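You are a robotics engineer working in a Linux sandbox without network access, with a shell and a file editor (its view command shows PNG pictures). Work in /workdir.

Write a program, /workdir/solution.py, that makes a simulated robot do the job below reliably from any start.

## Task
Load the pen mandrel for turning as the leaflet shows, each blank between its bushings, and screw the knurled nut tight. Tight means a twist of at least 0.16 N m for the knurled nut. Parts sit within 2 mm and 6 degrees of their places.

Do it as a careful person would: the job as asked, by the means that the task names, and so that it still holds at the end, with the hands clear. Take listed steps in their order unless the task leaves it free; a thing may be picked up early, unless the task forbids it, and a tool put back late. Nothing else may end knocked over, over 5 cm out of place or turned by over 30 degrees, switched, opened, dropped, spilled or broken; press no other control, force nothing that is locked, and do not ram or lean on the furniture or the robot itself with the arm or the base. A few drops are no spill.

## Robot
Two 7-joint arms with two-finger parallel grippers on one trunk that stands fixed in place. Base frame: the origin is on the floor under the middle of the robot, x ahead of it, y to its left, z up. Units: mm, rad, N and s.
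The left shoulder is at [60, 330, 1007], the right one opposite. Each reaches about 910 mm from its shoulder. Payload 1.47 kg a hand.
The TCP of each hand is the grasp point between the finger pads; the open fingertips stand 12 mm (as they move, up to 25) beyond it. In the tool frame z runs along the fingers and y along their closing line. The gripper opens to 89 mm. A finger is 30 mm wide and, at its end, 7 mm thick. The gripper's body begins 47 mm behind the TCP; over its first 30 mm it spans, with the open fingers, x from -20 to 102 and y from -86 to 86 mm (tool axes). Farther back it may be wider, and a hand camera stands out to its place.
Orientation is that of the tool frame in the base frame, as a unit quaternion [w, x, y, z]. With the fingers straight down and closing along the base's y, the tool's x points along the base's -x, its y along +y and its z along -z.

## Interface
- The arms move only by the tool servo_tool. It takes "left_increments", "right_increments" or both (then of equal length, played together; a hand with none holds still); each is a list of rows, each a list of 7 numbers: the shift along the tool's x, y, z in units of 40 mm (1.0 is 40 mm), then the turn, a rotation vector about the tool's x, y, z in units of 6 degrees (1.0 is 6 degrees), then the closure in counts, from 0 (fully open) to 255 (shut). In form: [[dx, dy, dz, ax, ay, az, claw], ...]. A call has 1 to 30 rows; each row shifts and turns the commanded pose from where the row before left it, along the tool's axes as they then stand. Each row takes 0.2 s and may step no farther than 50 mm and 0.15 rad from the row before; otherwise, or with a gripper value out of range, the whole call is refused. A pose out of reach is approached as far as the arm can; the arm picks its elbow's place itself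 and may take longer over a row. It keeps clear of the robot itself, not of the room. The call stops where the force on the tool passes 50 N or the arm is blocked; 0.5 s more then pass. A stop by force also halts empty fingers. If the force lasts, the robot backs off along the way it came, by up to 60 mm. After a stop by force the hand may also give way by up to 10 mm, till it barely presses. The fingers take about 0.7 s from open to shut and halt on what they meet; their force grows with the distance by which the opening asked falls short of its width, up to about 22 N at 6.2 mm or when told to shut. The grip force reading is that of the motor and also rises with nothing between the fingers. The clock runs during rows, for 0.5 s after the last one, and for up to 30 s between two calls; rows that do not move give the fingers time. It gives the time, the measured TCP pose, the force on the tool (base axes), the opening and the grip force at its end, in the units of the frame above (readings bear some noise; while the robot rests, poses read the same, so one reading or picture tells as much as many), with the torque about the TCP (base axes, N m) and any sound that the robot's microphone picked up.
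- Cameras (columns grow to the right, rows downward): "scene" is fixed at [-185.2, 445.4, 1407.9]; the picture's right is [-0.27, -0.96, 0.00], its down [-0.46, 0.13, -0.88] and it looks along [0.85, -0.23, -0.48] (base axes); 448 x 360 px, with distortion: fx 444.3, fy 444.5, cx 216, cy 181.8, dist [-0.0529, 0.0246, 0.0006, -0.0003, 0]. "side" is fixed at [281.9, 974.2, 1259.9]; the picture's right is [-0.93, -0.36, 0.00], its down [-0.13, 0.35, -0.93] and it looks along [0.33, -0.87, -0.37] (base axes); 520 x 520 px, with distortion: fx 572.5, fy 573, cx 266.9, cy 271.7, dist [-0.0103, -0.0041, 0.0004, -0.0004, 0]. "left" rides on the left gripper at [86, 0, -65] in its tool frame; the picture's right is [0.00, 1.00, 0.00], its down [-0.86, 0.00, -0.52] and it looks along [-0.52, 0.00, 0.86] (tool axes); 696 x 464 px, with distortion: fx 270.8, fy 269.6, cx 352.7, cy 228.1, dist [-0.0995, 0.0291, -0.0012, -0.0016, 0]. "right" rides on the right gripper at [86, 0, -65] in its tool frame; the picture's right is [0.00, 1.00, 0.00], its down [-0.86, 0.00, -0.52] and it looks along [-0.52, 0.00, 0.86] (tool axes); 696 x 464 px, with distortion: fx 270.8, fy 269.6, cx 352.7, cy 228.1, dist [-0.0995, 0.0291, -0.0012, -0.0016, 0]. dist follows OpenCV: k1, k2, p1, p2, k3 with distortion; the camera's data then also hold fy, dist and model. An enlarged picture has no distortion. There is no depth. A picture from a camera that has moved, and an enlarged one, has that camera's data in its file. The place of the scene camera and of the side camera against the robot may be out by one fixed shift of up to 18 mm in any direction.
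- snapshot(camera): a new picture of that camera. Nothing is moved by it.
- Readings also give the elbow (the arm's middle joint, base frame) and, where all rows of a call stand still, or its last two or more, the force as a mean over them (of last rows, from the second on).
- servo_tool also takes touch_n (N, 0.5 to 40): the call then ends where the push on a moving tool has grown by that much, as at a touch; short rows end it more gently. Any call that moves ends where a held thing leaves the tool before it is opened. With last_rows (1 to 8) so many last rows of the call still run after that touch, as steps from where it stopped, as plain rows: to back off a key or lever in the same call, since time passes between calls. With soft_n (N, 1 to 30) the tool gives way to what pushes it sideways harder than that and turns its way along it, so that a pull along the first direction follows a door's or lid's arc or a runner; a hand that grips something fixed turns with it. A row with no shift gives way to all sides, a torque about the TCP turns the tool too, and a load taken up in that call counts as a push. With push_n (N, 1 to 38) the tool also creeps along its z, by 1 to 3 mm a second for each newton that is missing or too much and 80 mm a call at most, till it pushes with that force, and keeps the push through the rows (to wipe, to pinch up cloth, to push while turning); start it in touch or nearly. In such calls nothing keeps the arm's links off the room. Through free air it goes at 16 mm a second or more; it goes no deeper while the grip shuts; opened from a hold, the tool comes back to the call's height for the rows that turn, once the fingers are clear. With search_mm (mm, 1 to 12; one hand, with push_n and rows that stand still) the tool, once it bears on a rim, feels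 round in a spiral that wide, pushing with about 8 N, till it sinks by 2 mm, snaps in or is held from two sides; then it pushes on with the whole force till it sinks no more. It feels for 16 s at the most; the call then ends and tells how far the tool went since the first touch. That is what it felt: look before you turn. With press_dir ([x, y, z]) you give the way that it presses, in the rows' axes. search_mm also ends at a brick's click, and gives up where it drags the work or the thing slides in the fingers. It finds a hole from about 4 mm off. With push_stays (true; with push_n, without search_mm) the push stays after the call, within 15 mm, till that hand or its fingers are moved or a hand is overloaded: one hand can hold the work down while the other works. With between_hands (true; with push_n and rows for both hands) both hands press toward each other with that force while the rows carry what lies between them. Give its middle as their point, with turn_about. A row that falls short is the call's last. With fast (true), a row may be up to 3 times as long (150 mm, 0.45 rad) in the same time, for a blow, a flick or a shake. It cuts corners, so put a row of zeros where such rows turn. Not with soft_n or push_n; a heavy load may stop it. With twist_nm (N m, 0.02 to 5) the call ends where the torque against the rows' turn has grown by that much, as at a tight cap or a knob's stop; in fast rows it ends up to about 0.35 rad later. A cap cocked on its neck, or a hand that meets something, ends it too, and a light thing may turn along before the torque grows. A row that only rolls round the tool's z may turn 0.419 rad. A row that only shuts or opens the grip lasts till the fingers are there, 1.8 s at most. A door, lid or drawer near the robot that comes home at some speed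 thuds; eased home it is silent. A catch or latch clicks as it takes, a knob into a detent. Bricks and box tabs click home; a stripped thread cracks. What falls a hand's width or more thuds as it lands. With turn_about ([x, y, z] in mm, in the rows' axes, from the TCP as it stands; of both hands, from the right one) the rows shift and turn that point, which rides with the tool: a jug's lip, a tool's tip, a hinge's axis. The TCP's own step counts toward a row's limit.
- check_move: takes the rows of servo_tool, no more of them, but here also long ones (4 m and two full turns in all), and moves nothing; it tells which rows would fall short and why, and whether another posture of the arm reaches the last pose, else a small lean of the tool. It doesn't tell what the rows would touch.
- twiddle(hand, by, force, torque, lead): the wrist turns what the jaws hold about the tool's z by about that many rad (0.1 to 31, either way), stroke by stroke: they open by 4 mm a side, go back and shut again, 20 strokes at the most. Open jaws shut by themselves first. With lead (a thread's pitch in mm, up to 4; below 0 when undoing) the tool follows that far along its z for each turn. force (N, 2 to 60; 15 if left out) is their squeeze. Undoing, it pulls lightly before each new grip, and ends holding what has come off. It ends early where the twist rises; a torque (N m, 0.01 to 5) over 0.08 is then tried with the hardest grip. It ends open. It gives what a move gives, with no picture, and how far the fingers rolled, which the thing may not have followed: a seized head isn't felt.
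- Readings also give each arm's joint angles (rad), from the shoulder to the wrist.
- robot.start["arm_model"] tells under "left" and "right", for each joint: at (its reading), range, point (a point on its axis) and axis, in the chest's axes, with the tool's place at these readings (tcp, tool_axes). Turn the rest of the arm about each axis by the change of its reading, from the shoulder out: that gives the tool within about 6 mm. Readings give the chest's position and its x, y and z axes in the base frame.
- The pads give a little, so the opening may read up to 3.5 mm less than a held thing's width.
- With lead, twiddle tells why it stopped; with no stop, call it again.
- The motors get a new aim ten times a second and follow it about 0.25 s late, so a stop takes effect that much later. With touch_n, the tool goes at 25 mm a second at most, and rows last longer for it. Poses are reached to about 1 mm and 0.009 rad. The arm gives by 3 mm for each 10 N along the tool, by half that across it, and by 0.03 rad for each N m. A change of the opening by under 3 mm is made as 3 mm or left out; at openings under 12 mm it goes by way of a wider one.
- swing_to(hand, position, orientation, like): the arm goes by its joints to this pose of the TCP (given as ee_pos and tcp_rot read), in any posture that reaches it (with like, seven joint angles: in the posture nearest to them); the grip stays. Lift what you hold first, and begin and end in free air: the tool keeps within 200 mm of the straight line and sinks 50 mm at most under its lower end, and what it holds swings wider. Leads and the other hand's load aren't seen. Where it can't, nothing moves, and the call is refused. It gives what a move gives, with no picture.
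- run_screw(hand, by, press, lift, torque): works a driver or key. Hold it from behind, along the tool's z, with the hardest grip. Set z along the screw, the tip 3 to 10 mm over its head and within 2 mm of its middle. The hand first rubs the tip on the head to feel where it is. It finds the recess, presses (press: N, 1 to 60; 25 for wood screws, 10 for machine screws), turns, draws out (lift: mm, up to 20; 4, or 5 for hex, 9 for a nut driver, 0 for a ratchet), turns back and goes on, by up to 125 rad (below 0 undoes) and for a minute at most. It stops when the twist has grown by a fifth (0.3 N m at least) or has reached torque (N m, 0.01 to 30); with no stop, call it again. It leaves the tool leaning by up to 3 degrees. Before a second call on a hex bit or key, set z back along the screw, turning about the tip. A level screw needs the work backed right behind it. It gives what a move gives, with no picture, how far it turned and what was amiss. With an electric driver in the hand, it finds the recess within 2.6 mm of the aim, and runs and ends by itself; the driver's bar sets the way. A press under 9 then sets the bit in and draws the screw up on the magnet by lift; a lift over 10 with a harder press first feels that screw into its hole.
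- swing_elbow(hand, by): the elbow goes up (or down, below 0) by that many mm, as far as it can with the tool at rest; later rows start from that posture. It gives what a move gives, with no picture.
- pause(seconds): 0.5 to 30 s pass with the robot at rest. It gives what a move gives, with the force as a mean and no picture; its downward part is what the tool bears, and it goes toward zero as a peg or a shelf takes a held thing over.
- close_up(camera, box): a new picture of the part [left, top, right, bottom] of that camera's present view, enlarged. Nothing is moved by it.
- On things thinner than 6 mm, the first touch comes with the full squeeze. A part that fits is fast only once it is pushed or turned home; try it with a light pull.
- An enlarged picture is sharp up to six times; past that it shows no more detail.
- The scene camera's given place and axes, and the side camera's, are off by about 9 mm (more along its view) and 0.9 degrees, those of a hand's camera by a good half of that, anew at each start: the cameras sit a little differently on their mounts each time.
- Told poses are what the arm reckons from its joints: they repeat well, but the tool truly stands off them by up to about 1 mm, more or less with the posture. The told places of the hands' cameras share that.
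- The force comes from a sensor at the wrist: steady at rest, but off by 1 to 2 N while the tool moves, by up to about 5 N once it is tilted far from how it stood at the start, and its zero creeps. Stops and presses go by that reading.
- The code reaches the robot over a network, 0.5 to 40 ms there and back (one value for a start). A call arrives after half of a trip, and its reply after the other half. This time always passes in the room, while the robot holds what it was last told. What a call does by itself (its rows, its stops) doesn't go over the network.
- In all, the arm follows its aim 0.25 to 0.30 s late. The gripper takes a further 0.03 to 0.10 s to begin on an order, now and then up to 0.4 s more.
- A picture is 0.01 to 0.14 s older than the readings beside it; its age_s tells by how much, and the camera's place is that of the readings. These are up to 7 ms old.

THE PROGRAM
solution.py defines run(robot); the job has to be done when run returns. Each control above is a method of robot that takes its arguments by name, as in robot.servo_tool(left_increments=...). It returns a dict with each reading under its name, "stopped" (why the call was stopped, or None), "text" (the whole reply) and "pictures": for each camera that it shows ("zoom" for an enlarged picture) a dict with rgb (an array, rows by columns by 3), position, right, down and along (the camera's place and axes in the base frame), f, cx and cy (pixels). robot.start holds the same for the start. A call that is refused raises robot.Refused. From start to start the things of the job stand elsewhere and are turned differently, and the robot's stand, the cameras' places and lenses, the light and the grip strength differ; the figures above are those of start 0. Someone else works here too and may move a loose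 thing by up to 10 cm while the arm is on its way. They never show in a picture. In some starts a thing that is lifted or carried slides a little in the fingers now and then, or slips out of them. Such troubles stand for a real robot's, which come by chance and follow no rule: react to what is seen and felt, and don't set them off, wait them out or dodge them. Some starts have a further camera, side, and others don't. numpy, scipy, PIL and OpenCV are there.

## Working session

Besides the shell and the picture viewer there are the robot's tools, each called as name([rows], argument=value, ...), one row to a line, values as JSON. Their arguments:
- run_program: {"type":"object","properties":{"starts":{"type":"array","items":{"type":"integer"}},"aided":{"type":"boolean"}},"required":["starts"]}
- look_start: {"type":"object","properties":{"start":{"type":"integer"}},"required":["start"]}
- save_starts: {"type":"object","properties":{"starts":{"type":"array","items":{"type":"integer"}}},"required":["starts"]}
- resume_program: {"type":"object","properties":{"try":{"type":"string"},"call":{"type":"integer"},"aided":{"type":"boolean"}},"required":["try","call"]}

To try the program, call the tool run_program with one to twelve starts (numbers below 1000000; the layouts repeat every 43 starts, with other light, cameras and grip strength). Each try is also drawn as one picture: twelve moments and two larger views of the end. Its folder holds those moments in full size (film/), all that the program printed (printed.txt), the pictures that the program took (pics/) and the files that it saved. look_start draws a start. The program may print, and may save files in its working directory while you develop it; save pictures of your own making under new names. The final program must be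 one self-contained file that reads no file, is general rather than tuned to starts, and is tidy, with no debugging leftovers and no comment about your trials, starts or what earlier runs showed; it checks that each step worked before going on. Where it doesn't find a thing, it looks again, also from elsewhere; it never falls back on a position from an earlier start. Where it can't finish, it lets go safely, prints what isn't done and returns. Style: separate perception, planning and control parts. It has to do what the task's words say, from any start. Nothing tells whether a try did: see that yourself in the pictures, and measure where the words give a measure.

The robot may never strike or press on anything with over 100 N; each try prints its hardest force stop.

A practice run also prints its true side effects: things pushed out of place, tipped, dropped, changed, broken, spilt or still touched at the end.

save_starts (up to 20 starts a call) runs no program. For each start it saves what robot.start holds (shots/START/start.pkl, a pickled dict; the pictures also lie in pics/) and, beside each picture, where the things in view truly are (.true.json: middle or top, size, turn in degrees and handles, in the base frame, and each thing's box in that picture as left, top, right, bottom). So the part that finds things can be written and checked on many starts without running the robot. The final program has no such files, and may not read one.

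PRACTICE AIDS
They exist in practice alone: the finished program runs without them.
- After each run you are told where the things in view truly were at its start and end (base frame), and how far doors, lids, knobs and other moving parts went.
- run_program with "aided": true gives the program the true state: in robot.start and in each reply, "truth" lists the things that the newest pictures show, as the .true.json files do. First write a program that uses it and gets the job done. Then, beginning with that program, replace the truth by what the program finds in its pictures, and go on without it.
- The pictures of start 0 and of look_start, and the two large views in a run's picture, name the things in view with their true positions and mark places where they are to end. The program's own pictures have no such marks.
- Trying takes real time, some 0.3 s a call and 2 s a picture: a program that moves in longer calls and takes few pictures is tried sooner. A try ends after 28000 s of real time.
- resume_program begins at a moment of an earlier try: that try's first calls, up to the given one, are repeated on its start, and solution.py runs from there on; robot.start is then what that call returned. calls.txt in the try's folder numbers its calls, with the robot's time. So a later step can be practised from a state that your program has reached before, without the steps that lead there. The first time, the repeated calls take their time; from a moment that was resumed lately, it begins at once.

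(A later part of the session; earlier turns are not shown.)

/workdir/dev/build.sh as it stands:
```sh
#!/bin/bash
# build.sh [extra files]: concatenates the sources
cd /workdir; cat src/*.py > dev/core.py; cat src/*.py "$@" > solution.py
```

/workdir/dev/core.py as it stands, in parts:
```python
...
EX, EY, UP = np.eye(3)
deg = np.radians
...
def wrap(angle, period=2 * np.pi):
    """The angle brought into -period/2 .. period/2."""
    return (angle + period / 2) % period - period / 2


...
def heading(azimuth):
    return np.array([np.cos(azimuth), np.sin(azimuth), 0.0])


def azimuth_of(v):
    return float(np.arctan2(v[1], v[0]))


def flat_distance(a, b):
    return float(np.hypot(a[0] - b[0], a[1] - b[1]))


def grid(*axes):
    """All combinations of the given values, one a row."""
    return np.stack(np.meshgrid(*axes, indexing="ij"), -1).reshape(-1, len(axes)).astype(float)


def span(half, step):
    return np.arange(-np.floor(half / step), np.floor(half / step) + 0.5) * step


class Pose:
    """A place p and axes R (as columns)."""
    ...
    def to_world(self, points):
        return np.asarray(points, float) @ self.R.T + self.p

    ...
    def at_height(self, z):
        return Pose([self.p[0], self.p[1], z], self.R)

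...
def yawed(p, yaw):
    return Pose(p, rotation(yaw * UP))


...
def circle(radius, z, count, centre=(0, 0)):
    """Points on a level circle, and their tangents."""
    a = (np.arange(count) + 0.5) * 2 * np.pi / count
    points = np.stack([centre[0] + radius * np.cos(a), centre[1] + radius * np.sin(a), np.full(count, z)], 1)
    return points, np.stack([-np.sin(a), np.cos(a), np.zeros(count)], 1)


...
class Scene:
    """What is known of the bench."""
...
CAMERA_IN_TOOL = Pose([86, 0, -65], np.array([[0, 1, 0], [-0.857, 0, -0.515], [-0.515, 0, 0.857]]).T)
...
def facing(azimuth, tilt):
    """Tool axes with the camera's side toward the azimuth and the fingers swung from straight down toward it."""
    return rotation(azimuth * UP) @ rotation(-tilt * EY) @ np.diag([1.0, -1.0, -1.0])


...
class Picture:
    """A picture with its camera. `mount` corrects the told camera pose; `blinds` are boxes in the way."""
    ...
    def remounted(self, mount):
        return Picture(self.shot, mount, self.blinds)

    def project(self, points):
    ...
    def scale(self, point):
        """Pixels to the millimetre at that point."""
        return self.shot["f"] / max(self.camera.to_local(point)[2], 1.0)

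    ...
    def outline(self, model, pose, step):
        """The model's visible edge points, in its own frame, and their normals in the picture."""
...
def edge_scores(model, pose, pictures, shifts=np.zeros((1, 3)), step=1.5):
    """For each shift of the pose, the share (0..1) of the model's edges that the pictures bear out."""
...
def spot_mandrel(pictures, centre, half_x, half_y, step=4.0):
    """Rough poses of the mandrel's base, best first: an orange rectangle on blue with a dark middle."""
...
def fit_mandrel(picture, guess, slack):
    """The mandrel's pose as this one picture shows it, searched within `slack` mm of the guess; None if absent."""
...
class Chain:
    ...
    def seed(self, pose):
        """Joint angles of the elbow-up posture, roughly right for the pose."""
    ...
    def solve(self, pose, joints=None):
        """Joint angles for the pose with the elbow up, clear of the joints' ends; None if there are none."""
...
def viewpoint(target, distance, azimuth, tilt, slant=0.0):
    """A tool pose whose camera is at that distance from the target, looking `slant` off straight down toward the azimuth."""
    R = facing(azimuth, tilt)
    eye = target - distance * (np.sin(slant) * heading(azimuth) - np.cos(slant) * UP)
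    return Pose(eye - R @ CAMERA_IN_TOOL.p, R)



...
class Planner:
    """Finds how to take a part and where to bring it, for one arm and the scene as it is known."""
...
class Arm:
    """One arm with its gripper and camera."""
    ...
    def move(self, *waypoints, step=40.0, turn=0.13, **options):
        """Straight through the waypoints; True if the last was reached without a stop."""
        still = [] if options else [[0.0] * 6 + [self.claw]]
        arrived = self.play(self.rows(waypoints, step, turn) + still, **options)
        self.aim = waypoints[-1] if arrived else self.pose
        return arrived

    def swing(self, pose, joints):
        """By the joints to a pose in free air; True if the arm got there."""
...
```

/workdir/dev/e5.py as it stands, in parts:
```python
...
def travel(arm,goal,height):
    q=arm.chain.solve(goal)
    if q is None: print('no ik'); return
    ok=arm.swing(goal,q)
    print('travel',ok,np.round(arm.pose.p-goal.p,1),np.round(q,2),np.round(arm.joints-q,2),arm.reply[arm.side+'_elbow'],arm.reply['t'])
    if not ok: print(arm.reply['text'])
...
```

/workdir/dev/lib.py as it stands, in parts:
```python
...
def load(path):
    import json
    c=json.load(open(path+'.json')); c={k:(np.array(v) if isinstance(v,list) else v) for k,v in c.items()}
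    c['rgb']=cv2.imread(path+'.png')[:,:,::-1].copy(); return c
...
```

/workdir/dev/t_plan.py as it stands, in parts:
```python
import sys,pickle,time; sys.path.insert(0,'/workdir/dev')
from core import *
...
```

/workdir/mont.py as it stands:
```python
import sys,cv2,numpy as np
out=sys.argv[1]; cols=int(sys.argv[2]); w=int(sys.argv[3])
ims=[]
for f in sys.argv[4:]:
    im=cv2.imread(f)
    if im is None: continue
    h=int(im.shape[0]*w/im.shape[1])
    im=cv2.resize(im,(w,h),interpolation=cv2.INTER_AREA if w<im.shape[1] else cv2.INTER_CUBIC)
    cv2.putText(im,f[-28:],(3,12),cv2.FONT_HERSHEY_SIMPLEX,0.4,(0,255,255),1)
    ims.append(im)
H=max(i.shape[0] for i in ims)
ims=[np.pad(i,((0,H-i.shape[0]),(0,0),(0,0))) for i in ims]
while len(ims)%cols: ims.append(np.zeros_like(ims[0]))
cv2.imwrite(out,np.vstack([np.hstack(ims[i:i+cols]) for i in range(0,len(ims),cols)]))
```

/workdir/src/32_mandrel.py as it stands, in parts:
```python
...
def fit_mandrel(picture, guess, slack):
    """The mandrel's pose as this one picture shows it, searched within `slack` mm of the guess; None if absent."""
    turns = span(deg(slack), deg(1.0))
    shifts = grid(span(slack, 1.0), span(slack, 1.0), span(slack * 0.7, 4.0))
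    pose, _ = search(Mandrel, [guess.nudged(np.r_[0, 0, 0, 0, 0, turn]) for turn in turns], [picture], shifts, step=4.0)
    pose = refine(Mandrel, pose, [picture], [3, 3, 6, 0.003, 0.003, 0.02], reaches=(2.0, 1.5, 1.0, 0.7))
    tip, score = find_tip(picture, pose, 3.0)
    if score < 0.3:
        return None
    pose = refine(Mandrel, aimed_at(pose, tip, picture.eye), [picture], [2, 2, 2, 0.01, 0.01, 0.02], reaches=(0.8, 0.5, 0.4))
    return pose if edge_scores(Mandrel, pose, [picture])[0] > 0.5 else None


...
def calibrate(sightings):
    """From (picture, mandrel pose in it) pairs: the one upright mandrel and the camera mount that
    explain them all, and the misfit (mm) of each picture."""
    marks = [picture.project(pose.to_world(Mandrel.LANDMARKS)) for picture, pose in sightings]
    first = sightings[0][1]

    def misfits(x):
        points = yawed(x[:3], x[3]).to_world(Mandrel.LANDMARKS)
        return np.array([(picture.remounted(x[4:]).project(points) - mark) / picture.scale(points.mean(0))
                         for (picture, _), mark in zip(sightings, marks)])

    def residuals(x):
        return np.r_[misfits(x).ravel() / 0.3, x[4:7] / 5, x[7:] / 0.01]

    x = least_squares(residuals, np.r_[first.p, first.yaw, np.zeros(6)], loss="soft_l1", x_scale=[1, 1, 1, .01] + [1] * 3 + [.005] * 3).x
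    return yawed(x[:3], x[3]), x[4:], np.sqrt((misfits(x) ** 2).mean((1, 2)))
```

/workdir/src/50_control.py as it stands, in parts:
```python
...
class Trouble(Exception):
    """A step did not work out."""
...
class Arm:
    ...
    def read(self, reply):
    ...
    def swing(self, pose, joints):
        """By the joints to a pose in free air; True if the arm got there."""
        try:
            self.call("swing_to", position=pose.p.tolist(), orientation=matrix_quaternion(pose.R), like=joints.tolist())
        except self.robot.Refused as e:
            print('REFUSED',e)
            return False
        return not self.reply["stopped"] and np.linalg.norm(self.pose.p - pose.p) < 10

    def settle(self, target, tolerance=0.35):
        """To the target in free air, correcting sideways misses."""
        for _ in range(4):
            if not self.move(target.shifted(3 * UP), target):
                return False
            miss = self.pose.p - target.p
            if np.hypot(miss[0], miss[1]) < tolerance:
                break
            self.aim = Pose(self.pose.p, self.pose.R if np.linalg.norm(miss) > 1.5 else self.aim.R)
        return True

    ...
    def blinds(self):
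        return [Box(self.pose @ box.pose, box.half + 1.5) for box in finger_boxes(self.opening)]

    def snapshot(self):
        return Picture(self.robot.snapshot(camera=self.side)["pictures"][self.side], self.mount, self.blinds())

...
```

```bash
cd /workdir && cut -c1-150 runs/013_start25/printed.txt | head -24; python3 mont.py v/a.png 6 320 runs/013_start25/pics/*zoom.png
```

```text
[ 0.07  0.18  0.03  2.06  1.65  0.34 -1.91]
  53.3 touch12(0, 0)  p [0.  0.  0.3] F [0.2 0.4 0.1] open 14.8 stop None {"right joints allow a turn about the tool's z of": [4.887, -1.047]}
  55.3   ->           p [ -0.7  -0.1 -14.5] F [-0.2  0.5  0.1] open 14.8 stop None {"right joints allow a turn about the tool's z of": [5.061, -1.047]
     lateral [-0.66 -0.26 14.5 ]
  62.0 touch12(0.8, 0) p [ 0.   0.4 -0.7] F [0.  0.2 0.1] open 14.8 stop None {"right joints allow a turn about the tool's z of": [4.887, -1.047]}
  64.0   ->           p [-0.4 -0.3 -5.5] F [-1.2 -0.4  0. ] open 14.8 stop stopped in row 7 (right hand): the force on the tool changed by as much as 
  70.0 touch12(-0.8, 0) p [ 0.1 -1.  -0.2] F [-0.1  0.1  0.1] open 14.8 stop None {"right joints allow a turn about the tool's z of": [4.887, -1.047]}
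  71.9   ->           p [  0.   -0.8 -14.7] F [-0.1  0.3  0.1] open 14.8 stop None {"right joints allow a turn about the tool's z of": [4.887, -1.047]
     lateral [-0.4   0.69 14.7 ]
  76.3 touch12(0, 1.5) p [ 0.8 -1.6  0.3] F [0.  0.3 0. ] open 14.8 stop None {"right joints allow a turn about the tool's z of": [4.887, -1.047]}
  78.4   ->           p [-0.1 -0.9 -5.9] F [-0.8  0.5 -0.2] open 14.8 stop stopped in row 7 (right hand): the force on the tool changed by as much as 
  84.4 touch12(1.5, 0) p [1.7 1.1 0.4] F [ 0.   0.5 -0.1] open 14.8 stop None {"right joints allow a turn about the tool's z of": [4.887, -1.047]}
  86.5   ->           p [ 1.8  1.5 -3.8] F [-0.1  0.3  0.6] open 14.8 stop stopped in row 7 (right hand): the force on the tool changed by as much as 
  92.2 touch12(-2.2, 0) p [-1.8 -0.8  0.2] F [0.  0.7 0.1] open 14.8 stop None {"right joints allow a turn about the tool's z of": [4.887, -1.047]}
  94.2   ->           p [ -1.   -0.5 -13.6] F [3.4 1.4 1. ] open 14.8 stop None {"right joints allow a turn about the tool's z of": [4.887, -1.047]}
     lateral [-1.12 -0.07 13.6 ]
 101.1 search(0, 0)   p [ 0.1 -0.8 -0.1] F [-0.1  0.8  0.3] open 14.8 stop None {"right joints allow a turn about the tool's z of": [4.887, -1.047]}
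 110.5   ->           p [ -0.4  -0.5 -80.4] F [-0.54  0.48  0.72] open 14.8 stop None {"right joints allow a turn about the tool's z of": [6.283, -0.6
     lateral [-0.6   0.23 80.4 ]
 116.8 search(0.8, 0) p [0.4 0.4 0.6] F [-0.3  0.2 -0.1] open 14.8 stop None {"right joints allow a turn about the tool's z of": [4.887, -1.047]}
 126.2   ->           p [ -0.4  -0.7 -79.5] F [-0.35  0.17  0.59] open 14.8 stop None {"right joints allow a turn about the tool's z of": [6.283, -0.6
     lateral [-0.7   0.41 79.5 ]
 132.5 search(-0.8, 0) p [-0.6 -0.2  0.3] F [-0.3  0.4 -0.4] open 14.8 stop None {"right joints allow a turn about the tool's z of": [4.887, -1.047]}
 142.1   ->           p [ -0.6  -0.6 -80.3] F [-0.22  0.48  0.12] open 14.8 stop None {"right joints allow a turn about the tool's z of": [6.283, -0.6
```

View /workdir/v/a.png

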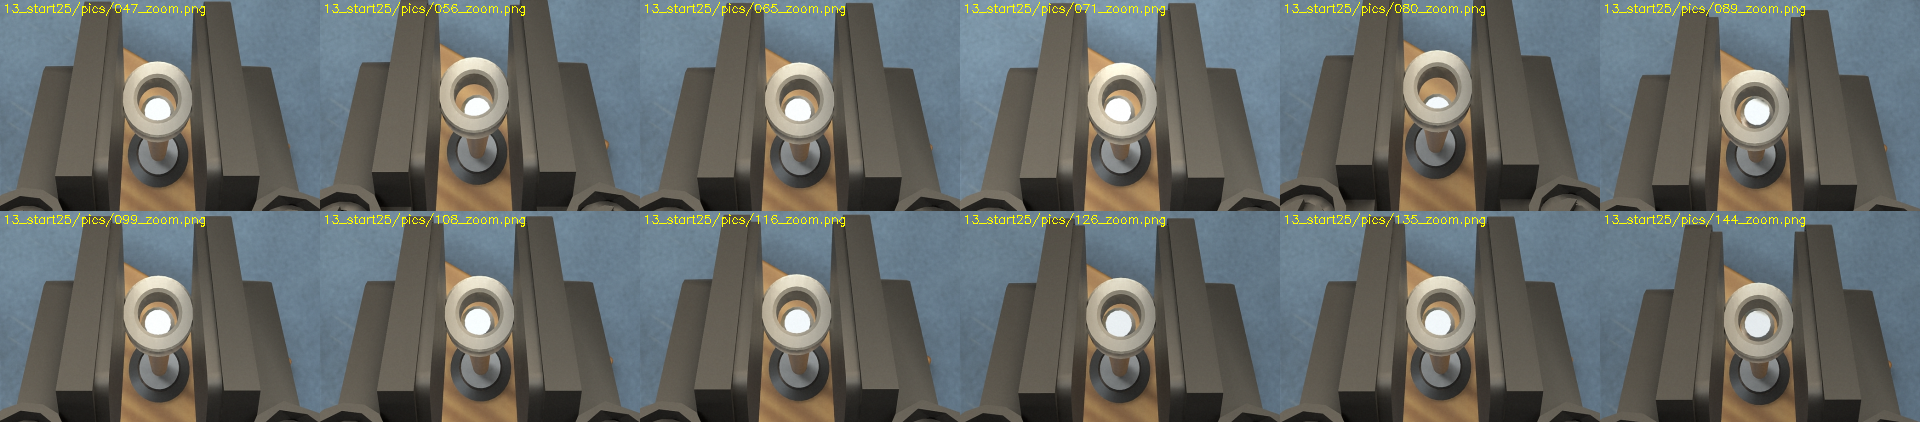

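```bash
cd /workdir && cat > dev/e8.py <<'E'

import pickle,random
np.set_printoptions(suppress=True,precision=2,linewidth=190)
def run(robot):
    arm=Arm(robot,'left'); idle=Arm(robot,'right')
    g=Pose([300,-380,1170],facing(0,0)); idle.swing(g,idle.chain.solve(g))
    combos=[(r,az,t) for r in (450,600,750) for az in (0,15,30,50,80,110) for t in (45,60,85)]
    random.seed(1); random.shuffle(combos); D=[]
    for n,(r,az,t) in enumerate(combos):
        az*=random.choice((-1,1))
        top=Pose([60+r,330,1090],facing(deg(az),deg(t))); low=top.at_height(860)
        q=arm.chain.solve(top); q2=None if q is None else arm.chain.solve(low,q)
        if q2 is None: print(r,az,t,'no ik'); continue
        q0=arm.joints
        if not arm.swing(top,q):
            print(r,az,t,'refused from',q0,'to',q); D.append(dict(refused=1,q0=q0,q=q))
            via=Pose([560,330,1100],facing(0,deg(15)))
            if not (arm.swing(via,arm.chain.solve(via)) and arm.swing(top,q)): print('   via failed'); continue
        else: D.append(dict(refused=0,q0=q0,q=q))
        a=arm.joints; ok=arm.move(low); b=arm.joints; e=arm.reply['left_elbow']; ok2=arm.move(top); c=arm.joints
        D.append(dict(r=r,az=az,t=t,q=q,q2=q2,a=a,b=b,c=c))
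        print(r,az,t,ok,ok2,'top',a,'low',b,'plan',q2[4:],'elbow',np.round(e),'back',np.round(arm.reply['left_elbow']))
    pickle.dump(D,open('d.pkl','wb'))
E
dev/build.sh dev/e8.py
```

```text
(no output)
```

run_program(starts=[25])

```text
start 25: the program ran to its end; ended at 255 s after 106 calls; force stops 0; side effects: none; picture: runs/014_start25/film.png
truly, at the start (base frame, mm): spacer middle [754.0, -26.0, 737.0], turned -70.0 degrees; steel bushing middle [592.0, -34.0, 754.0], turned -100.0 degrees; long pen blank middle [689.0, -427.0, 774.0], turned -100.0 degrees; brass bushing middle [566.0, -81.0, 758.0], turned -160.0 degrees; short pen blank middle [663.0, -497.0, 769.0], turned 125.0 degrees; black bushing middle [575.0, -133.0, 754.0], turned -100.0 degrees; spacer middle [612.0, -302.0, 737.0], turned 18.0 degrees; knurled nut middle [626.0, -142.0, 752.0], turned -100.0 degrees
truly, at the end (base frame, mm): spacer middle [754.0, -26.0, 737.0], turned -70.0 degrees; steel bushing middle [592.0, -34.0, 754.0], turned -100.0 degrees; long pen blank middle [689.0, -427.0, 774.0], turned -100.0 degrees; brass bushing middle [566.0, -81.0, 758.0], turned -160.0 degrees; short pen blank middle [663.0, -497.0, 769.0], turned 125.0 degrees; black bushing middle [575.0, -133.0, 754.0], turned -100.0 degrees; spacer middle [612.0, -302.0, 737.0], turned 18.0 degrees; knurled nut middle [626.0, -142.0, 752.0], turned -100.0 degrees; kit tray middle [698.0, 185.0, 748.0], turned -90.0 degrees
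41 -0.04  1.98 -1.22  0.69  2.  ] plan [-1.21  0.69  2.  ] elbow [ 222.  300. 1255.] back [ 144.  313. 1292.]
750 30 45 True True top [ 0.13  0.53 -0.06  1.27 -0.58  0.76  0.92] low [ 0.25  0.78 -0.29  1.5  -0.84  0.31  1.37] plan [-1.03  0.4   1.46] elbow [ 298.  285. 1180.] back [ 249.  305. 1236.]
450 0 60 True True top [ 0.01 -0.63 -0.02  2.79 -0.08 -0.07  0.06] low [-0.    0.34 -0.    2.88 -0.01 -1.12  0.  ] plan [ 0.   -1.13 -0.  ] elbow [ 208.  331. 1265.] back [ -69.  331. 1275.]
750 -50 60 True True top [-0.27  0.62  0.1   1.19  1.04  1.   -1.52] low [-0.32  0.89  0.21  1.34  1.23  0.79 -1.97] plan [ 1.31  0.83 -1.99] elbow [ 310.  401. 1152.] back [ 269.  382. 1213.]
450 30 45 True True top [ 0.07 -0.53  0.07  2.45 -0.7   0.68  1.1 ] low [-0.27 -0.06  0.33  2.58 -1.75  0.39  2.22] plan [-1.76  0.41  2.22] elbow [  97.  323. 1302.] back [ -41.  330. 1287.]
450 -80 60 True True top [-0.36 -0.02 -0.11  1.97  0.97  1.62 -2.05] low [-0.46  0.34  0.03  2.18  1.05  1.29 -2.5 ] plan [ 1.05  1.29 -2.5 ] elbow [ 191.  394. 1266.] back [ 101.  351. 1301.]
600 -30 45 True True top [-0.29 -0.01  0.19  1.97  0.76  0.65 -1.12] low [-0.3   0.37  0.3   2.08  1.5   0.29 -1.98] plan [ 1.54  0.38 -1.97] elbow [ 210.  361. 1262.] back [ 109.  334. 1301.]
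750 15 85 no ik
600 -80 45 True True top [-0.34  0.42  0.06  1.31  0.75  1.52 -1.76] low [-0.33  0.61  0.09  1.64  0.83  1.13 -2.1 ] plan [ 0.85  1.15 -2.12] elbow [ 262.  394. 1216.] back [ 220.  385. 1252.]
600 50 60 True True top [ 0.35  0.1  -0.09  1.89 -1.19  1.    1.76] low [ 0.28  0.46 -0.04  2.01 -1.54  0.87  2.33] plan [-1.54  0.88  2.33] elbow [ 230.  284. 1247.] back [ 137.  309. 1294.]
600 80 60 True True top [ 0.37  0.46 -0.01  1.37 -1.02  1.59  1.89] low [ 0.36  0.72 -0.04  1.58 -1.05  1.33  2.27] plan [-1.04  1.32  2.27] elbow [ 277.  250. 1194.] back [ 224.  264. 1246.]
450 -30 60 True True top [-0.07 -0.57 -0.09  2.56  1.19  0.58 -1.55] low [ 0.02 -0.02 -0.23  2.65  2.09  0.72 -2.63] plan [ 2.07  0.72 -2.62] elbow [ 104.  341. 1301.] back [ -57.  331. 1281.]
450 110 60 True True top [ 0.41  0.35 -0.01  1.48 -0.78  2.04  2.24] low [ 0.39  0.59 -0.02  1.75 -0.7   1.63  2.56] plan [-0.7   1.63  2.56] elbow [ 252.  253. 1221.] back [ 194.  268. 1265.]
450 15 60 no ik
750 80 45 no ik
750 110 45 no ik
750 0 45 True True top [-0.01  0.44  0.01  1.46 -0.01  0.46  0.01] low [-0.01  0.74  0.01  1.68 -0.01 -0.07  0.  ] plan [-0.   -0.06  0.  ] elbow [ 297.  333. 1187.] back [ 232.  332. 1250.]
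450 -30 85 no ik
```

```bash
cd /workdir && grep -i -A1 refus runs/014_start25/printed.txt | cut -c1-200; python3 - <<'E'
import pickle,numpy as np
np.set_printoptions(suppress=True,precision=2,linewidth=190)
D=[d for d in pickle.load(open('runs/014_start25/d.pkl','rb')) if 'r' in d]
for d in sorted(D,key=lambda d:(d['r'],d['t'],abs(d['az']))): print(d['r'],d['t'],d['az'],'dev low %.2f back %.2f'%(np.abs(d['b']-d['q2'])[[0,2]].max(),np.abs(d['c']-d['q'])[[0,2]].max()),'j5',d['q'][4].round(2),d['q2'][4].round(2),'j6',d['q'][5].round(2),d['q2'][5].round(2),'j2',d['q'][1].round(2),d['q2'][1].round(2))
E
```

```text
450 45 0 dev low 0.00 back 0.00 j5 -0.0 0.0 j6 0.37 -0.56 j2 -0.6 0.06
450 45 30 dev low 0.33 back 0.05 j5 -0.72 -1.76 j6 0.69 0.41 j2 -0.52 -0.05
450 45 50 dev low 0.09 back 0.04 j5 -0.83 -1.34 j6 1.05 0.7 j2 -0.37 0.01
450 45 80 dev low 0.18 back 0.20 j5 -0.77 -0.91 j6 1.51 1.08 j2 -0.08 0.21
450 45 -110 dev low 0.00 back 0.01 j5 0.61 0.6 j6 1.89 1.4 j2 0.23 0.43
450 60 0 dev low 0.00 back 0.01 j5 -0.0 0.0 j6 -0.07 -1.13 j2 -0.62 0.34
450 60 -30 dev low 0.23 back 0.05 j5 1.21 2.07 j6 0.59 0.72 j2 -0.57 -0.02
450 60 -50 dev low 0.10 back 0.03 j5 1.16 1.57 j6 1.1 0.95 j2 -0.38 0.09
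450 60 -80 dev low 0.01 back 0.00 j5 0.97 1.05 j6 1.62 1.29 j2 -0.02 0.34
450 60 110 dev low 0.01 back 0.03 j5 -0.78 -0.7 j6 2.04 1.63 j2 0.35 0.6
450 85 -80 dev low 0.02 back 0.01 j5 1.26 1.18 j6 1.84 1.65 j2 0.14 0.62
450 85 -110 dev low 0.01 back 0.06 j5 1.04 0.85 j6 2.24 1.98 j2 0.53 0.9
600 45 0 dev low 0.04 back 0.18 j5 -0.0 -0.0 j6 0.3 -0.35 j2 -0.07 0.38
600 45 15 dev low 0.19 back 0.06 j5 -0.53 -1.89 j6 0.41 0.15 j2 -0.05 0.36
600 45 -30 dev low 0.27 back 0.17 j5 0.76 1.54 j6 0.64 0.38 j2 -0.01 0.35
600 45 50 dev low 0.00 back 0.03 j5 -0.83 -1.21 j6 1.0 0.69 j2 0.12 0.41
600 45 -80 dev low 0.05 back 0.07 j5 0.77 0.85 j6 1.53 1.15 j2 0.43 0.62
600 60 0 dev low 0.17 back 0.03 j5 -0.0 0.0 j6 -0.16 -0.81 j2 -0.06 0.53
600 60 -15 dev low 0.08 back 0.01 j5 1.38 2.5 j6 0.19 0.45 j2 -0.06 0.34
600 60 -30 dev low 0.01 back 0.01 j5 1.32 2.02 j6 0.55 0.61 j2 -0.04 0.36
600 60 50 dev low 0.01 back 0.01 j5 -1.19 -1.54 j6 1.0 0.88 j2 0.1 0.46
600 60 80 dev low 0.02 back 0.02 j5 -1.0 -1.04 j6 1.59 1.32 j2 0.46 0.71
600 85 50 dev low 0.05 back 0.02 j5 -1.7 -1.8 j6 1.24 1.31 j2 0.16 0.64
600 85 80 dev low 0.02 back 0.05 j5 -1.35 -1.28 j6 1.74 1.63 j2 0.56 0.94
750 45 0 dev low 0.01 back 0.02 j5 -0.0 -0.0 j6 0.45 -0.06 j2 0.44 0.75
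750 45 15 dev low 0.20 back 0.05 j5 -0.39 -0.93 j6 0.54 0.12 j2 0.46 0.75
750 45 30 dev low 0.19 back 0.06 j5 -0.6 -1.03 j6 0.76 0.4 j2 0.52 0.77
750 45 50 dev low 0.11 back 0.07 j5 -0.69 -0.92 j6 1.15 0.77 j2 0.73 0.87
750 60 0 dev low 0.02 back 0.00 j5 -0.0 0.0 j6 -0.01 -0.49 j2 0.41 0.83
750 60 -15 dev low 0.25 back 0.05 j5 1.0 2.16 j6 0.23 0.26 j2 0.42 0.76
750 60 -30 dev low 0.17 back 0.02 j5 1.11 1.72 j6 0.56 0.48 j2 0.45 0.77
750 60 -50 dev low 0.11 back 0.03 j5 1.06 1.31 j6 1.01 0.83 j2 0.63 0.88
750 85 0 dev low 1.28 back 1.48 j5 0.0 0.0 j6 -0.71 -1.06 j2 0.57 1.12
750 85 30 dev low 0.06 back 0.04 j5 -2.01 -2.24 j6 0.73 0.95 j2 0.45 0.85
750 85 -50 dev low 0.01 back 0.04 j5 1.64 1.75 j6 1.1 1.15 j2 0.63 1.01
```

```bash
cd /workdir && python3 - <<'E'
p='/workdir/src/50_control.py'
s=open(p).read()
s=s.replace('''        except self.robot.Refused as e:
            print('REFUSED',e)
            return False
''','''        except self.robot.Refused:
            return False
''')
s=s.replace('''    def settle(self, target''','''    def travel(self, pose, joints=None):
        """To a pose high in free air, if need be by way of a relaxed posture; True if the arm got there."""
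        joints = self.chain.solve(pose) if joints is None else joints
        if joints is None:
            return False
        if self.swing(pose, joints):
            return True
        for anchor in ((self.pose.p + pose.p) / 2, pose.p, self.chain.shoulder + EX):
            way = self.chain.outward(anchor)
            via = Pose(self.chain.shoulder + 480 * heading(way) + 130 * UP, facing(way, deg(15)))
            relaxed = self.chain.solve(via)
            if relaxed is not None and self.swing(via, relaxed) and self.swing(pose, joints):
                return True
        return False

    def park(self):
        """Out of the way, in front of its own shoulder."""
        return self.travel(Pose(self.chain.shoulder + [250, 0, 165], facing(0, 0)))

    def settle(self, target''')
s=s[:s.index('    def snapshot(self):')]+'''    def enlarge(self, middle, zoom):
        half = self.size / zoom / 2
        middle = np.clip(middle, half, self.size - half)
        reply = self.robot.close_up(camera=self.side, box=[*(middle - half).tolist(), *(middle + half).tolist()])
        return Picture(reply["pictures"]["zoom"], self.mount, self.blinds())

    def close_up(self, point, zoom):
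        """An enlarged picture about a point, as near to its middle as the camera's view allows."""
        camera = self.pose @ CAMERA_IN_TOOL
        view = dict(self.lens, rgb=np.zeros((1, 1, 3)), position=camera.p, **dict(zip(("right", "down", "along"), camera.R.T)))
        return self.enlarge(Picture(view, self.mount).project(point), zoom)

    def mosaic(self):
        """Four enlarged pictures that together show what lies ahead of the fingers."""
        return [self.enlarge(self.size * share, 2.5) for share in grid([0.31, 0.69], [0.2, 0.56])]
'''
open(p,'w').write(s)
E
cat > src/60_job.py <<'E'


# ======================================================================================
# The job
# ======================================================================================

class Job:
    # (azimuth, tilt, slant) in degrees of the views that fix the mandrel and the camera's mounting
    MANDREL_VIEWS = ((0, 20, -5), (60, 40, 5), (0, 50, 8), (-60, 40, 5), (-60, 0, -10), (60, 0, -10))
    STATIONS = ((190, -40), (0, -40), (-190, -40))      # of the survey, in the mandrel's frame

    def __init__(self, robot):
        self.robot = robot
        self.arms = {side: Arm(robot, side) for side in ("left", "right")}
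        self.arm = self.scene = self.planner = None

    # ---- getting to know the bench

    def set_out(self):
        pictures = [Picture(shot) for shot in self.robot.start["pictures"].values()]
        for guess in spot_mandrel(pictures, (650, 0), 450, 750):
            self.arm, idle = sorted(self.arms.values(), key=lambda arm: flat_distance(arm.chain.shoulder, guess.p))
            if not idle.park():
                self.arm.park()
                idle.park()
            mandrel = self.measure_mandrel(guess)
            if mandrel:
                self.scene = Scene(mandrel)
                self.planner = Planner(self.arm.chain, self.scene)
                return
        raise Trouble("the mandrel was not found")

    def measure_mandrel(self, guess):
        """Its pose, with y pointing away from the robot; None if it is not there."""
        arm, outward, sightings = self.arm, self.arm.chain.outward(guess.p), []
        for azimuth, tilt, slant in deg(self.MANDREL_VIEWS):
            if arm.travel(viewpoint(guess.p, 400, outward + azimuth, tilt, slant)):
                picture = arm.close_up(guess.p + 50 * UP, 3)
                pose = fit_mandrel(picture, guess, 12 if sightings else 22)
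                if pose:
                    sightings.append((picture, pose))
                    guess = yawed(pose.p, pose.yaw)
        if len(sightings) < 4:
            return None
        mandrel, arm.mount, _ = calibrate(sightings)
        return yawed(mandrel.p, mandrel.yaw + np.pi * (mandrel.R[:, 1] @ heading(outward) < 0))

    def views_from(self, stations):
        """Mosaics of the bench from above those places."""
        arm, mandrel, views = self.arm, self.scene.mandrel, []
        for u, v in stations:
            spot, rear = mandrel.to_world([u, v, 0]), azimuth_of(mandrel.R[:, 1])
            aside = wrap(arm.chain.outward(spot) - rear)
            for share, slant in ((0, 0), (0.5, 0), (1, 0), (1, 0.2)):
                if arm.travel(viewpoint(spot, 395, rear + share * aside, deg(24), slant)):
                    views.append(arm.mosaic())
                    break
        return views
E
cat > dev/e9.py <<'E'

import pickle
np.set_printoptions(suppress=True,precision=3,linewidth=190)
def run(robot):
    TR={}
    class Spy:
        def __getattr__(self,n):
            f=getattr(robot,n)
            if n in('start','Refused'): return f
            def g(**k):
                try: r=f(**k)
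                except robot.Refused as e: print('refused',n,e); raise
                for t in r.get('truth',[]): TR[(t['name'],tuple(t['centre']))]=t
                if r.get('stopped'): print(n,r['stopped'])
                return r
            return g
    global calibrate
    cal=calibrate; C=[]
    def calibrate(s):
        r=cal(s); print('cal',r[0].p,np.degrees(r[0].yaw),r[1],r[2]); C.append([(p.shot,m.p,m.R) for p,m in s]); return r
    job=Job(Spy()); job.set_out()
    views=job.views_from(job.STATIONS)
    print(len(views),'views')
    pickle.dump(dict(cal=C,M=(job.scene.mandrel.p,job.scene.mandrel.R),mount=job.arm.mount,side=job.arm.side,truth=list(TR.values()),
        views=[[(p.shot,[(b.pose.p,b.pose.R,b.half) for b in p.blinds]) for p in v] for v in views]),open('survey.pkl','wb'))
E
dev/build.sh dev/e9.py; df -h /workdir | tail -1
```

```text
/dev/vda        252G  1.9G   80G   3% /
```

run_program(starts=[86,87,89], aided=true)

```text
start 86: the program ran to its end; ended at 26 s after 13 calls; force stops 0; side effects: none; picture: runs/015_start86/film.png
truly, at the start (base frame, mm): spacer middle [503.0, 310.0, 737.0], turned 5.0 degrees; steel bushing middle [477.0, 468.0, 754.0], turned 27.0 degrees; long pen blank middle [732.0, 272.0, 753.0], turned 45.0 degrees; brass bushing middle [496.0, 441.0, 758.0], turned -68.0 degrees; short pen blank middle [744.0, 165.0, 769.0], turned -108.0 degrees; black bushing middle [523.0, 396.0, 754.0], turned -45.0 degrees; spacer middle [473.0, 363.0, 737.0], turned -66.0 degrees; knurled nut middle [559.0, 433.0, 752.0], turned -45.0 degrees; bushing board middle [505.0, 450.0, 743.0], turned -45.0 degrees
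truly, at the end (base frame, mm): spacer middle [503.0, 310.0, 737.0], turned 5.0 degrees; steel bushing middle [477.0, 468.0, 754.0], turned 27.0 degrees; long pen blank middle [732.0, 272.0, 753.0], turned 45.0 degrees; brass bushing middle [496.0, 441.0, 758.0], turned -68.0 degrees; short pen blank middle [744.0, 165.0, 769.0], turned -108.0 degrees; black bushing middle [523.0, 396.0, 754.0], turned -45.0 degrees; spacer middle [473.0, 363.0, 737.0], turned -66.0 degrees; knurled nut middle [559.0, 433.0, 752.0], turned -45.0 degrees; mandrel leaflet middle [839.0, 375.0, 863.0], turned -41.0 degrees; blank stand middle [754.0, 183.0, 743.0], turned -74.0 degrees; bushing board middle [505.0, 450.0, 743.0], turned -45.0 degrees
cal [ 602.254  456.358 1227.757] 127.96123822469401 [ -47.984   34.046 -545.506   -0.002   -0.004   -0.   ] [0.284 0.371 0.301 0.114 0.559 0.331]
0 views

start 87: the program ran to its end; ended at 32 s after 28 calls; force stops 0; side effects: none; picture: runs/015_start87/film.png
truly, at the start (base frame, mm): spacer middle [649.0, -134.0, 752.0], turned 5.0 degrees; steel bushing middle [568.0, -71.0, 754.0], turned -77.0 degrees; long pen blank middle [783.0, -382.0, 774.0], turned -129.0 degrees; brass bushing middle [579.0, -120.0, 758.0], turned -77.0 degrees; short pen blank middle [751.0, -455.0, 769.0], turned -116.0 degrees; black bushing middle [592.0, -221.0, 738.0], turned 14.0 degrees; spacer middle [578.0, -369.0, 737.0], turned 137.0 degrees; knurled nut middle [649.0, -172.0, 752.0], turned 94.0 degrees; bushing board middle [605.0, -114.0, 743.0], turned -77.0 degrees
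truly, at the end (base frame, mm): spacer middle [649.0, -134.0, 752.0], turned 5.0 degrees; steel bushing middle [568.0, -71.0, 754.0], turned -77.0 degrees; long pen blank middle [783.0, -382.0, 774.0], turned -129.0 degrees; brass bushing middle [579.0, -120.0, 758.0], turned -77.0 degrees; short pen blank middle [751.0, -455.0, 769.0], turned -116.0 degrees; black bushing middle [592.0, -221.0, 738.0], turned 14.0 degrees; spacer middle [578.0, -369.0, 737.0], turned 137.0 degrees; knurled nut middle [649.0, -172.0, 752.0], turned 94.0 degrees; bushing board middle [605.0, -114.0, 743.0], turned -77.0 degrees; kit tray middle [698.0, 185.0, 748.0], turned -90.0 degrees; mandrel leaflet middle [951.0, -187.0, 863.0], turned -85.0 degrees
cal [ 687.028 -250.211  747.719] 90.1442474981636 [ 0.703 -4.965  1.595 -0.003 -0.001  0.007] [0.373 0.174 0.391 0.221 0.256 0.24 ]
3 views

start 89: the program ran to its end; ended at 33 s after 28 calls; force stops 0; side effects: none; picture: runs/015_start89/film.png
truly, at the start (base frame, mm): spacer middle [610.0, 273.0, 737.0], turned -10.0 degrees; steel bushing middle [476.0, 409.0, 754.0], turned -46.0 degrees; long pen blank middle [717.0, 183.0, 741.0], turned 101.0 degrees; brass bushing middle [511.0, 373.0, 758.0], turned -46.0 degrees; short pen blank middle [835.0, 130.0, 769.0], turned -24.0 degrees; black bushing middle [546.0, 337.0, 754.0], turned -46.0 degrees; spacer middle [435.0, 343.0, 737.0], turned 11.0 degrees; knurled nut middle [583.0, 373.0, 752.0], turned -46.0 degrees
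truly, at the end (base frame, mm): spacer middle [610.0, 273.0, 737.0], turned -10.0 degrees; steel bushing middle [476.0, 409.0, 754.0], turned -46.0 degrees; long pen blank middle [717.0, 183.0, 741.0], turned 101.0 degrees; brass bushing middle [511.0, 373.0, 758.0], turned -46.0 degrees; short pen blank middle [835.0, 130.0, 769.0], turned -24.0 degrees; black bushing middle [546.0, 337.0, 754.0], turned -46.0 degrees; spacer middle [435.0, 343.0, 737.0], turned 11.0 degrees; knurled nut middle [583.0, 373.0, 752.0], turned -46.0 degrees; bushing board middle [530.0, 391.0, 743.0], turned -46.0 degrees; kit tray middle [363.0, 624.0, 748.0], turned -45.0 degrees
cal [663.669 310.179 746.285] 135.10506524701776 [-5.585  1.876 17.651  0.007 -0.    -0.002] [0.149 0.142 0.184 0.247 0.099 0.231]
3 views
```

```bash
cd /workdir && cat > dev/draw.py <<'E'
import sys; sys.path.insert(0,'/workdir/dev')
from core import *
import pickle,glob
np.set_printoptions(suppress=True,precision=2,linewidth=190)
def overlay(pic,items,scale=1,crop=None,out=None):
    """items: (model,pose,colour)"""
    im=np.ascontiguousarray(pic.rgb[...,::-1]); o=np.zeros(2)
    if crop is not None:
        c=pic.project(crop[0]); h=crop[1]*pic.scale(crop[0]); scale=out/(2*h); o=c-h
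        im=cv2.warpAffine(im,np.array([[scale,0,-o[0]*scale],[0,scale,-o[1]*scale]]),(out,out),flags=cv2.INTER_CUBIC)
    elif scale!=1: im=cv2.warpAffine(im,np.array([[scale,0,0],[0,scale,0]],float),(int(im.shape[1]*scale),int(im.shape[0]*scale)),flags=cv2.INTER_CUBIC)
    for model,pose,col in items:
        loc,_=pic.outline(model,pose,1.5)
        if len(loc):
            for x,y in (pic.project(pose.to_world(loc))-o)*scale: cv2.circle(im,(int(x*16),int(y*16)),10,col,-1,cv2.LINE_AA,4)
    return im
def sheet(ims,cols,name):
    ims=list(ims)
    while len(ims)%cols: ims.append(np.zeros_like(ims[0]))
    cv2.imwrite('/workdir/v/'+name,np.vstack([np.hstack(ims[i:i+cols]) for i in range(0,len(ims),cols)]))
def label(im,t,y=12):
    cv2.putText(im,t,(3,y),cv2.FONT_HERSHEY_SIMPLEX,0.4,(0,255,255),1); return im
E
python3 - <<'E'
import sys; sys.path.insert(0,'dev')
from draw import *
ims=[]
for s in (86,89):
    d=pickle.load(open(f'runs/015_start{s}/survey.pkl','rb'))
    for shot,p,R in d['cal'][0]:
        pic=Picture(shot); m=Pose(p,R); print(s,p,np.degrees(m.yaw),np.degrees(R[:2,2]),edge_scores(Mandrel,m,[pic]),shot.get('age_s'),pic.eye, shot['f'])
        ims.append(overlay(pic,[(Mandrel,m,(0,255,0))],crop=(p+30*UP,95),out=480))
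sheet(ims,4,'a.png')
E
```

```text
86 [667.37 309.49 734.01] 135.15103235710555 [-0.14 -0.53] [0.8] 0.099 [ 689.4  310.9 1145.4] 778.4
86 [669.49 315.12 736.11] 135.29156689405082 [ 0.17 -0.22] [0.8] 0.082 [ 649.6  280.9 1131.1] 778.8
86 [672.6  307.32 737.19] 135.3337331926365 [-0.05 -0.36] [0.84] 0.087 [ 614.5  317.8 1131.1] 772.2
86 [665.34 304.28 735.23] 135.38746634651142 [-0.3 -0.3] [0.84] 0.104 [ 656.   337.6 1134.6] 778.8
86 [661.36 311.86 732.26] 135.06800543311155 [-0.31 -0.2 ] [0.81] 0.087 [ 698.9  243.3 1126.9] 756.0
86 [664.73 308.75 733.13] 135.10206372229518 [ 0.13 -0.59] [0.79] 0.103 [ 697.9  370.9 1124.7] 756.4
89 [665.94 304.27 762.79] 135.00282318608032 [ 0.35 -0.01] [0.89] 0.046 [ 701.7  305.9 1144.6] 778.4
89 [666.47 303.93 762.83] 134.92303789377047 [0.26 0.45] [0.88] 0.021 [ 648.2  274.4 1160.2] 778.8
89 [656.68 304.9  762.65] 134.95640953574426 [ 0.51 -0.1 ] [0.89] 0.045 [ 611.   305.5 1158.1] 772.2
89 [656.96 311.14 762.97] 134.96548135486296 [ 0.28 -0.5 ] [0.89] 0.036 [ 640.5  335.  1159.6] 778.0
89 [661.87 300.4  760.22] 135.0116302547679 [ 0.25 -0.26] [0.89] 0.021 [ 689.3  248.7 1155.5] 756.4
89 [673.04 313.74 759.89] 135.01226855459785 [0.04 0.26] [0.88] 0.018 [ 698.8  359.1 1152.8] 755.1
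```

View /workdir/v/a.png

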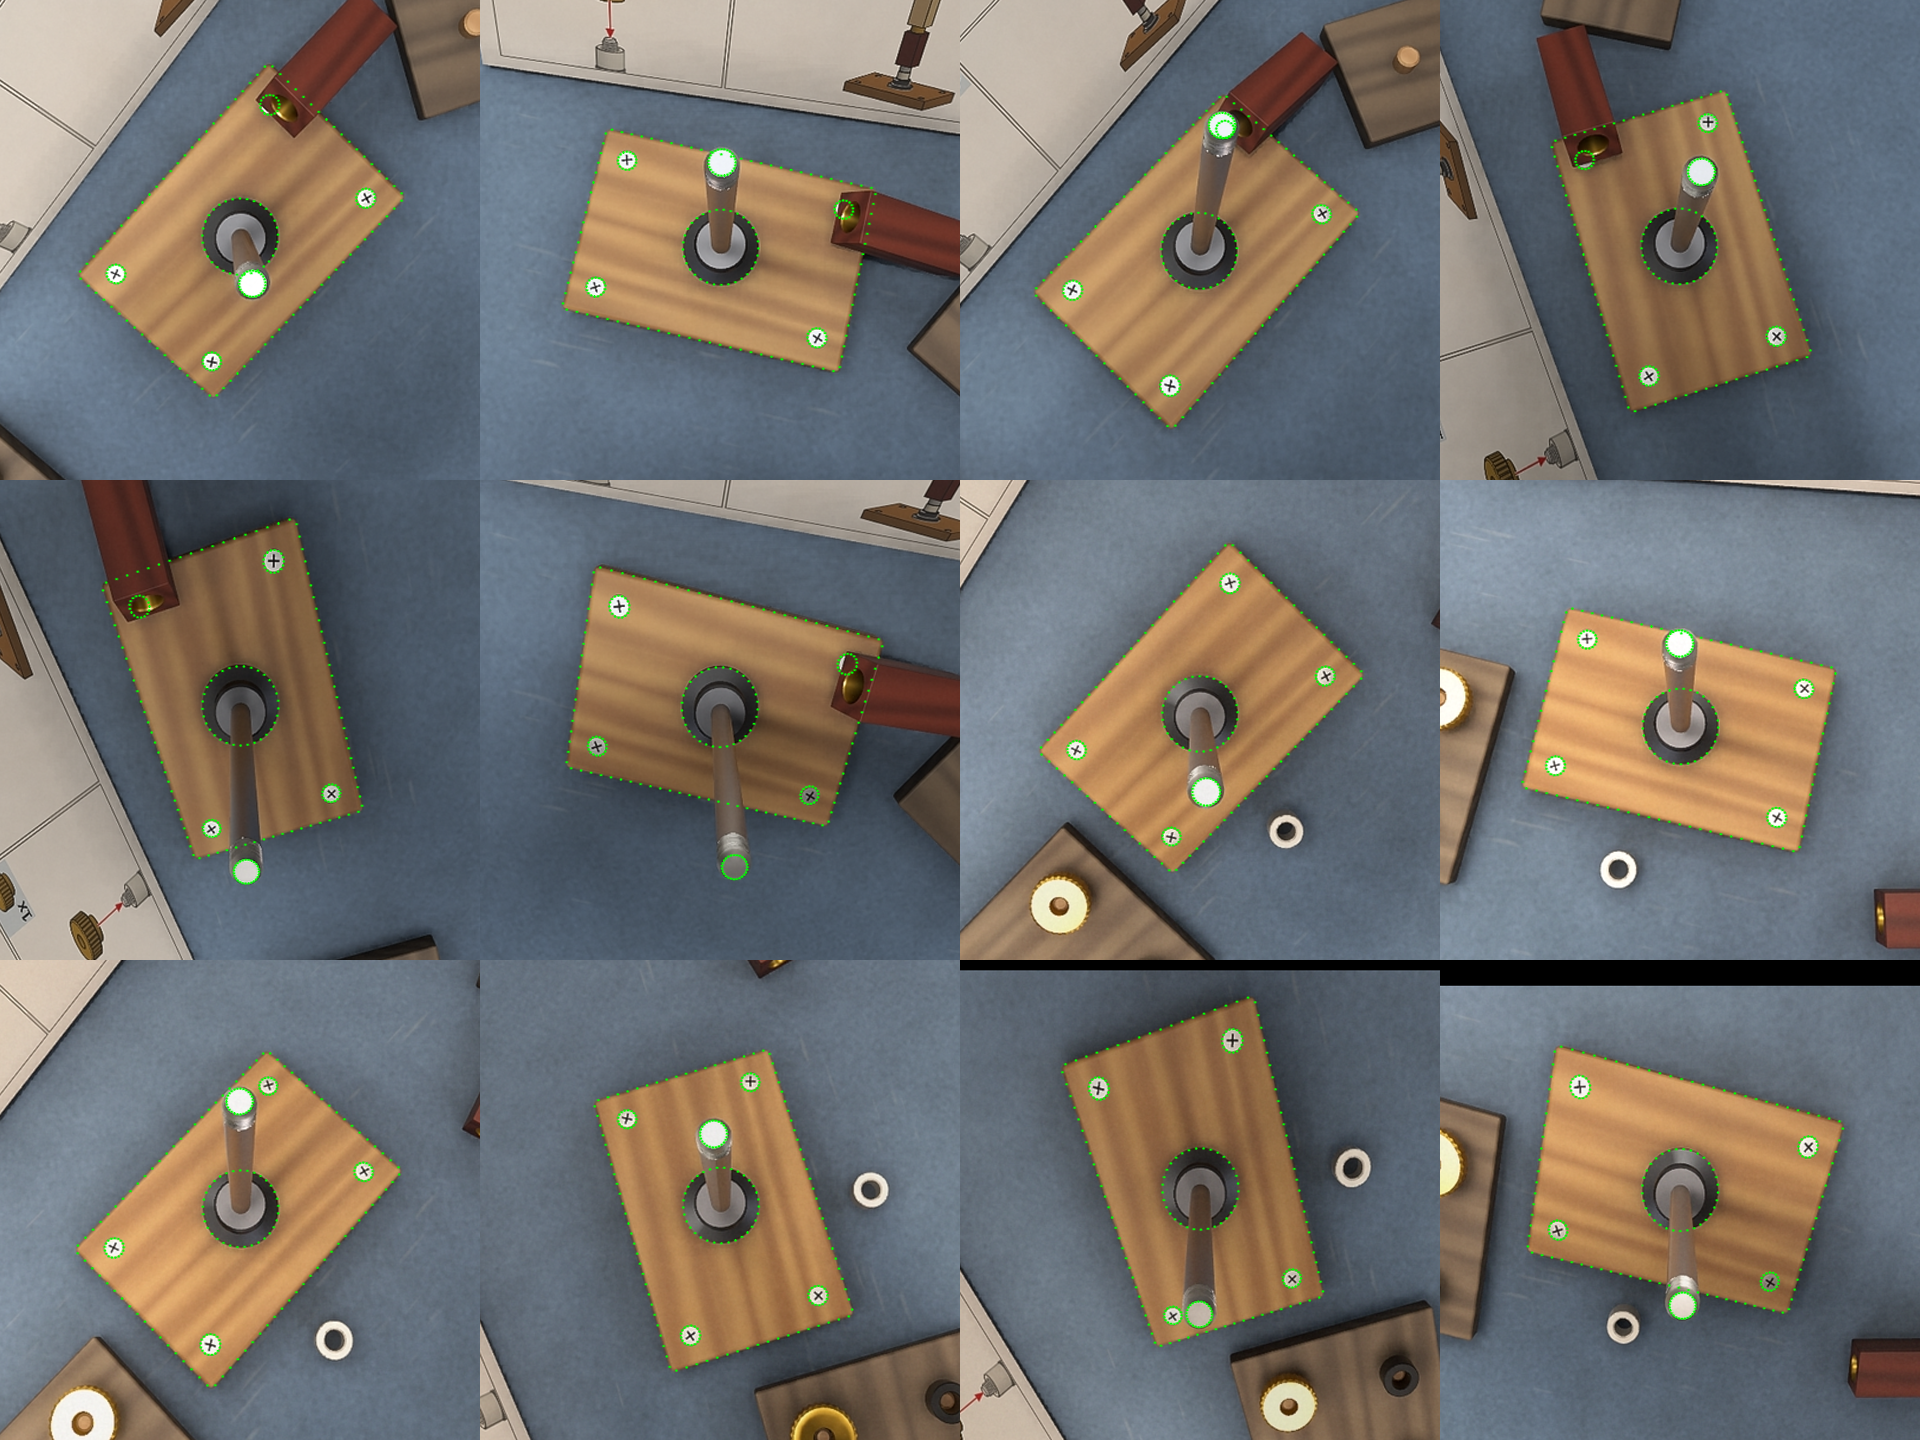

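```bash
cd /workdir && python3 - <<'E'
p='/workdir/src/32_mandrel.py'
s=open(p).read()
s=s.replace('''    first = sightings[0][1]
''','''    scales, first = [picture.scale(pose.p + 40 * UP) for picture, pose in sightings], sightings[0][1]
''')
s=s.replace('''(picture.remounted(x[4:]).project(points) - mark) / picture.scale(points.mean(0))
                         for (picture, _), mark in zip(sightings, marks)])''','''(picture.remounted(x[4:]).project(points) - mark) / scale
                         for (picture, _), mark, scale in zip(sightings, marks, scales)])''')
s=s.replace("x[4:7] / 5, x[7:] / 0.01]","x[4:7] / [6, 6, 20], x[7:] / 0.012]")
s=s.replace("span(slack * 0.7, 4.0))","span(slack * 1.2, 4.0))").replace("turns = span(deg(slack), deg(1.0))","turns = span(deg(slack / 2), deg(1.0))")
open(p,'w').write(s)
p='/workdir/src/60_job.py'
s=open(p).read()
s=s.replace("12 if sightings else 22","16 if sightings else 26")
open(p,'w').write(s)
E
dev/build.sh dev/e9.py; python3 - <<'E'
import sys,time; sys.path.insert(0,'dev')
from draw import *
for s in (86,87,89):
    d=pickle.load(open(f'runs/015_start{s}/survey.pkl','rb'))
    r=calibrate([(Picture(shot),Pose(p,R)) for shot,p,R in d['cal'][0]]); print(r[0].p,r[1],r[2])
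shot,p,R=d['cal'][0][0]; t=time.time(); fit_mandrel(Picture(shot),Pose(p,R),26); print(time.time()-t)
t=time.time(); fit_mandrel(Picture(shot),Pose(p,R),16); print(time.time()-t)
for t in d['truth']:
    if t['name'] in('kit tray','bushing board','mandrel leaflet','blank stand'): print(t)
E
```

```text
[664.11 310.92 745.96] [ -4.67   4.97 -11.48  -0.     0.01   0.01] [0.46 0.28 0.68 0.28 0.32 0.62]
[ 687.03 -250.21  747.71] [ 0.7  -4.97  1.6  -0.   -0.    0.01] [0.37 0.17 0.39 0.22 0.25 0.24]
[663.67 310.18 746.29] [-5.59  1.88 17.66  0.01 -0.   -0.  ] [0.14 0.13 0.17 0.23 0.1  0.22]
7.999460697174072
1.0411605834960938
{'name': 'bushing board', 'centre': [530.0, 391.0, 743.0], 'size': [146.0, 96.0, 26.0], 'yaw': -46.0, 'tilt': 0, 'foot_top_z': [730.0, 756.0]}
{'name': 'mandrel leaflet', 'centre': [883.0, 411.0, 863.0], 'size': [420.0, 193.0, 265.0], 'yaw': -36.0, 'tilt': 0, 'foot_top_z': [730.0, 995.0]}
{'name': 'blank stand', 'centre': [807.0, 142.0, 743.0], 'size': [116.0, 60.0, 26.0], 'yaw': -24.0, 'tilt': 0, 'foot_top_z': [730.0, 756.0]}
{'name': 'kit tray', 'centre': [363.0, 624.0, 748.0], 'size': [210.0, 290.0, 36.0], 'yaw': -45.0, 'tilt': 0, 'foot_top_z': [730.0, 766.0]}
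```

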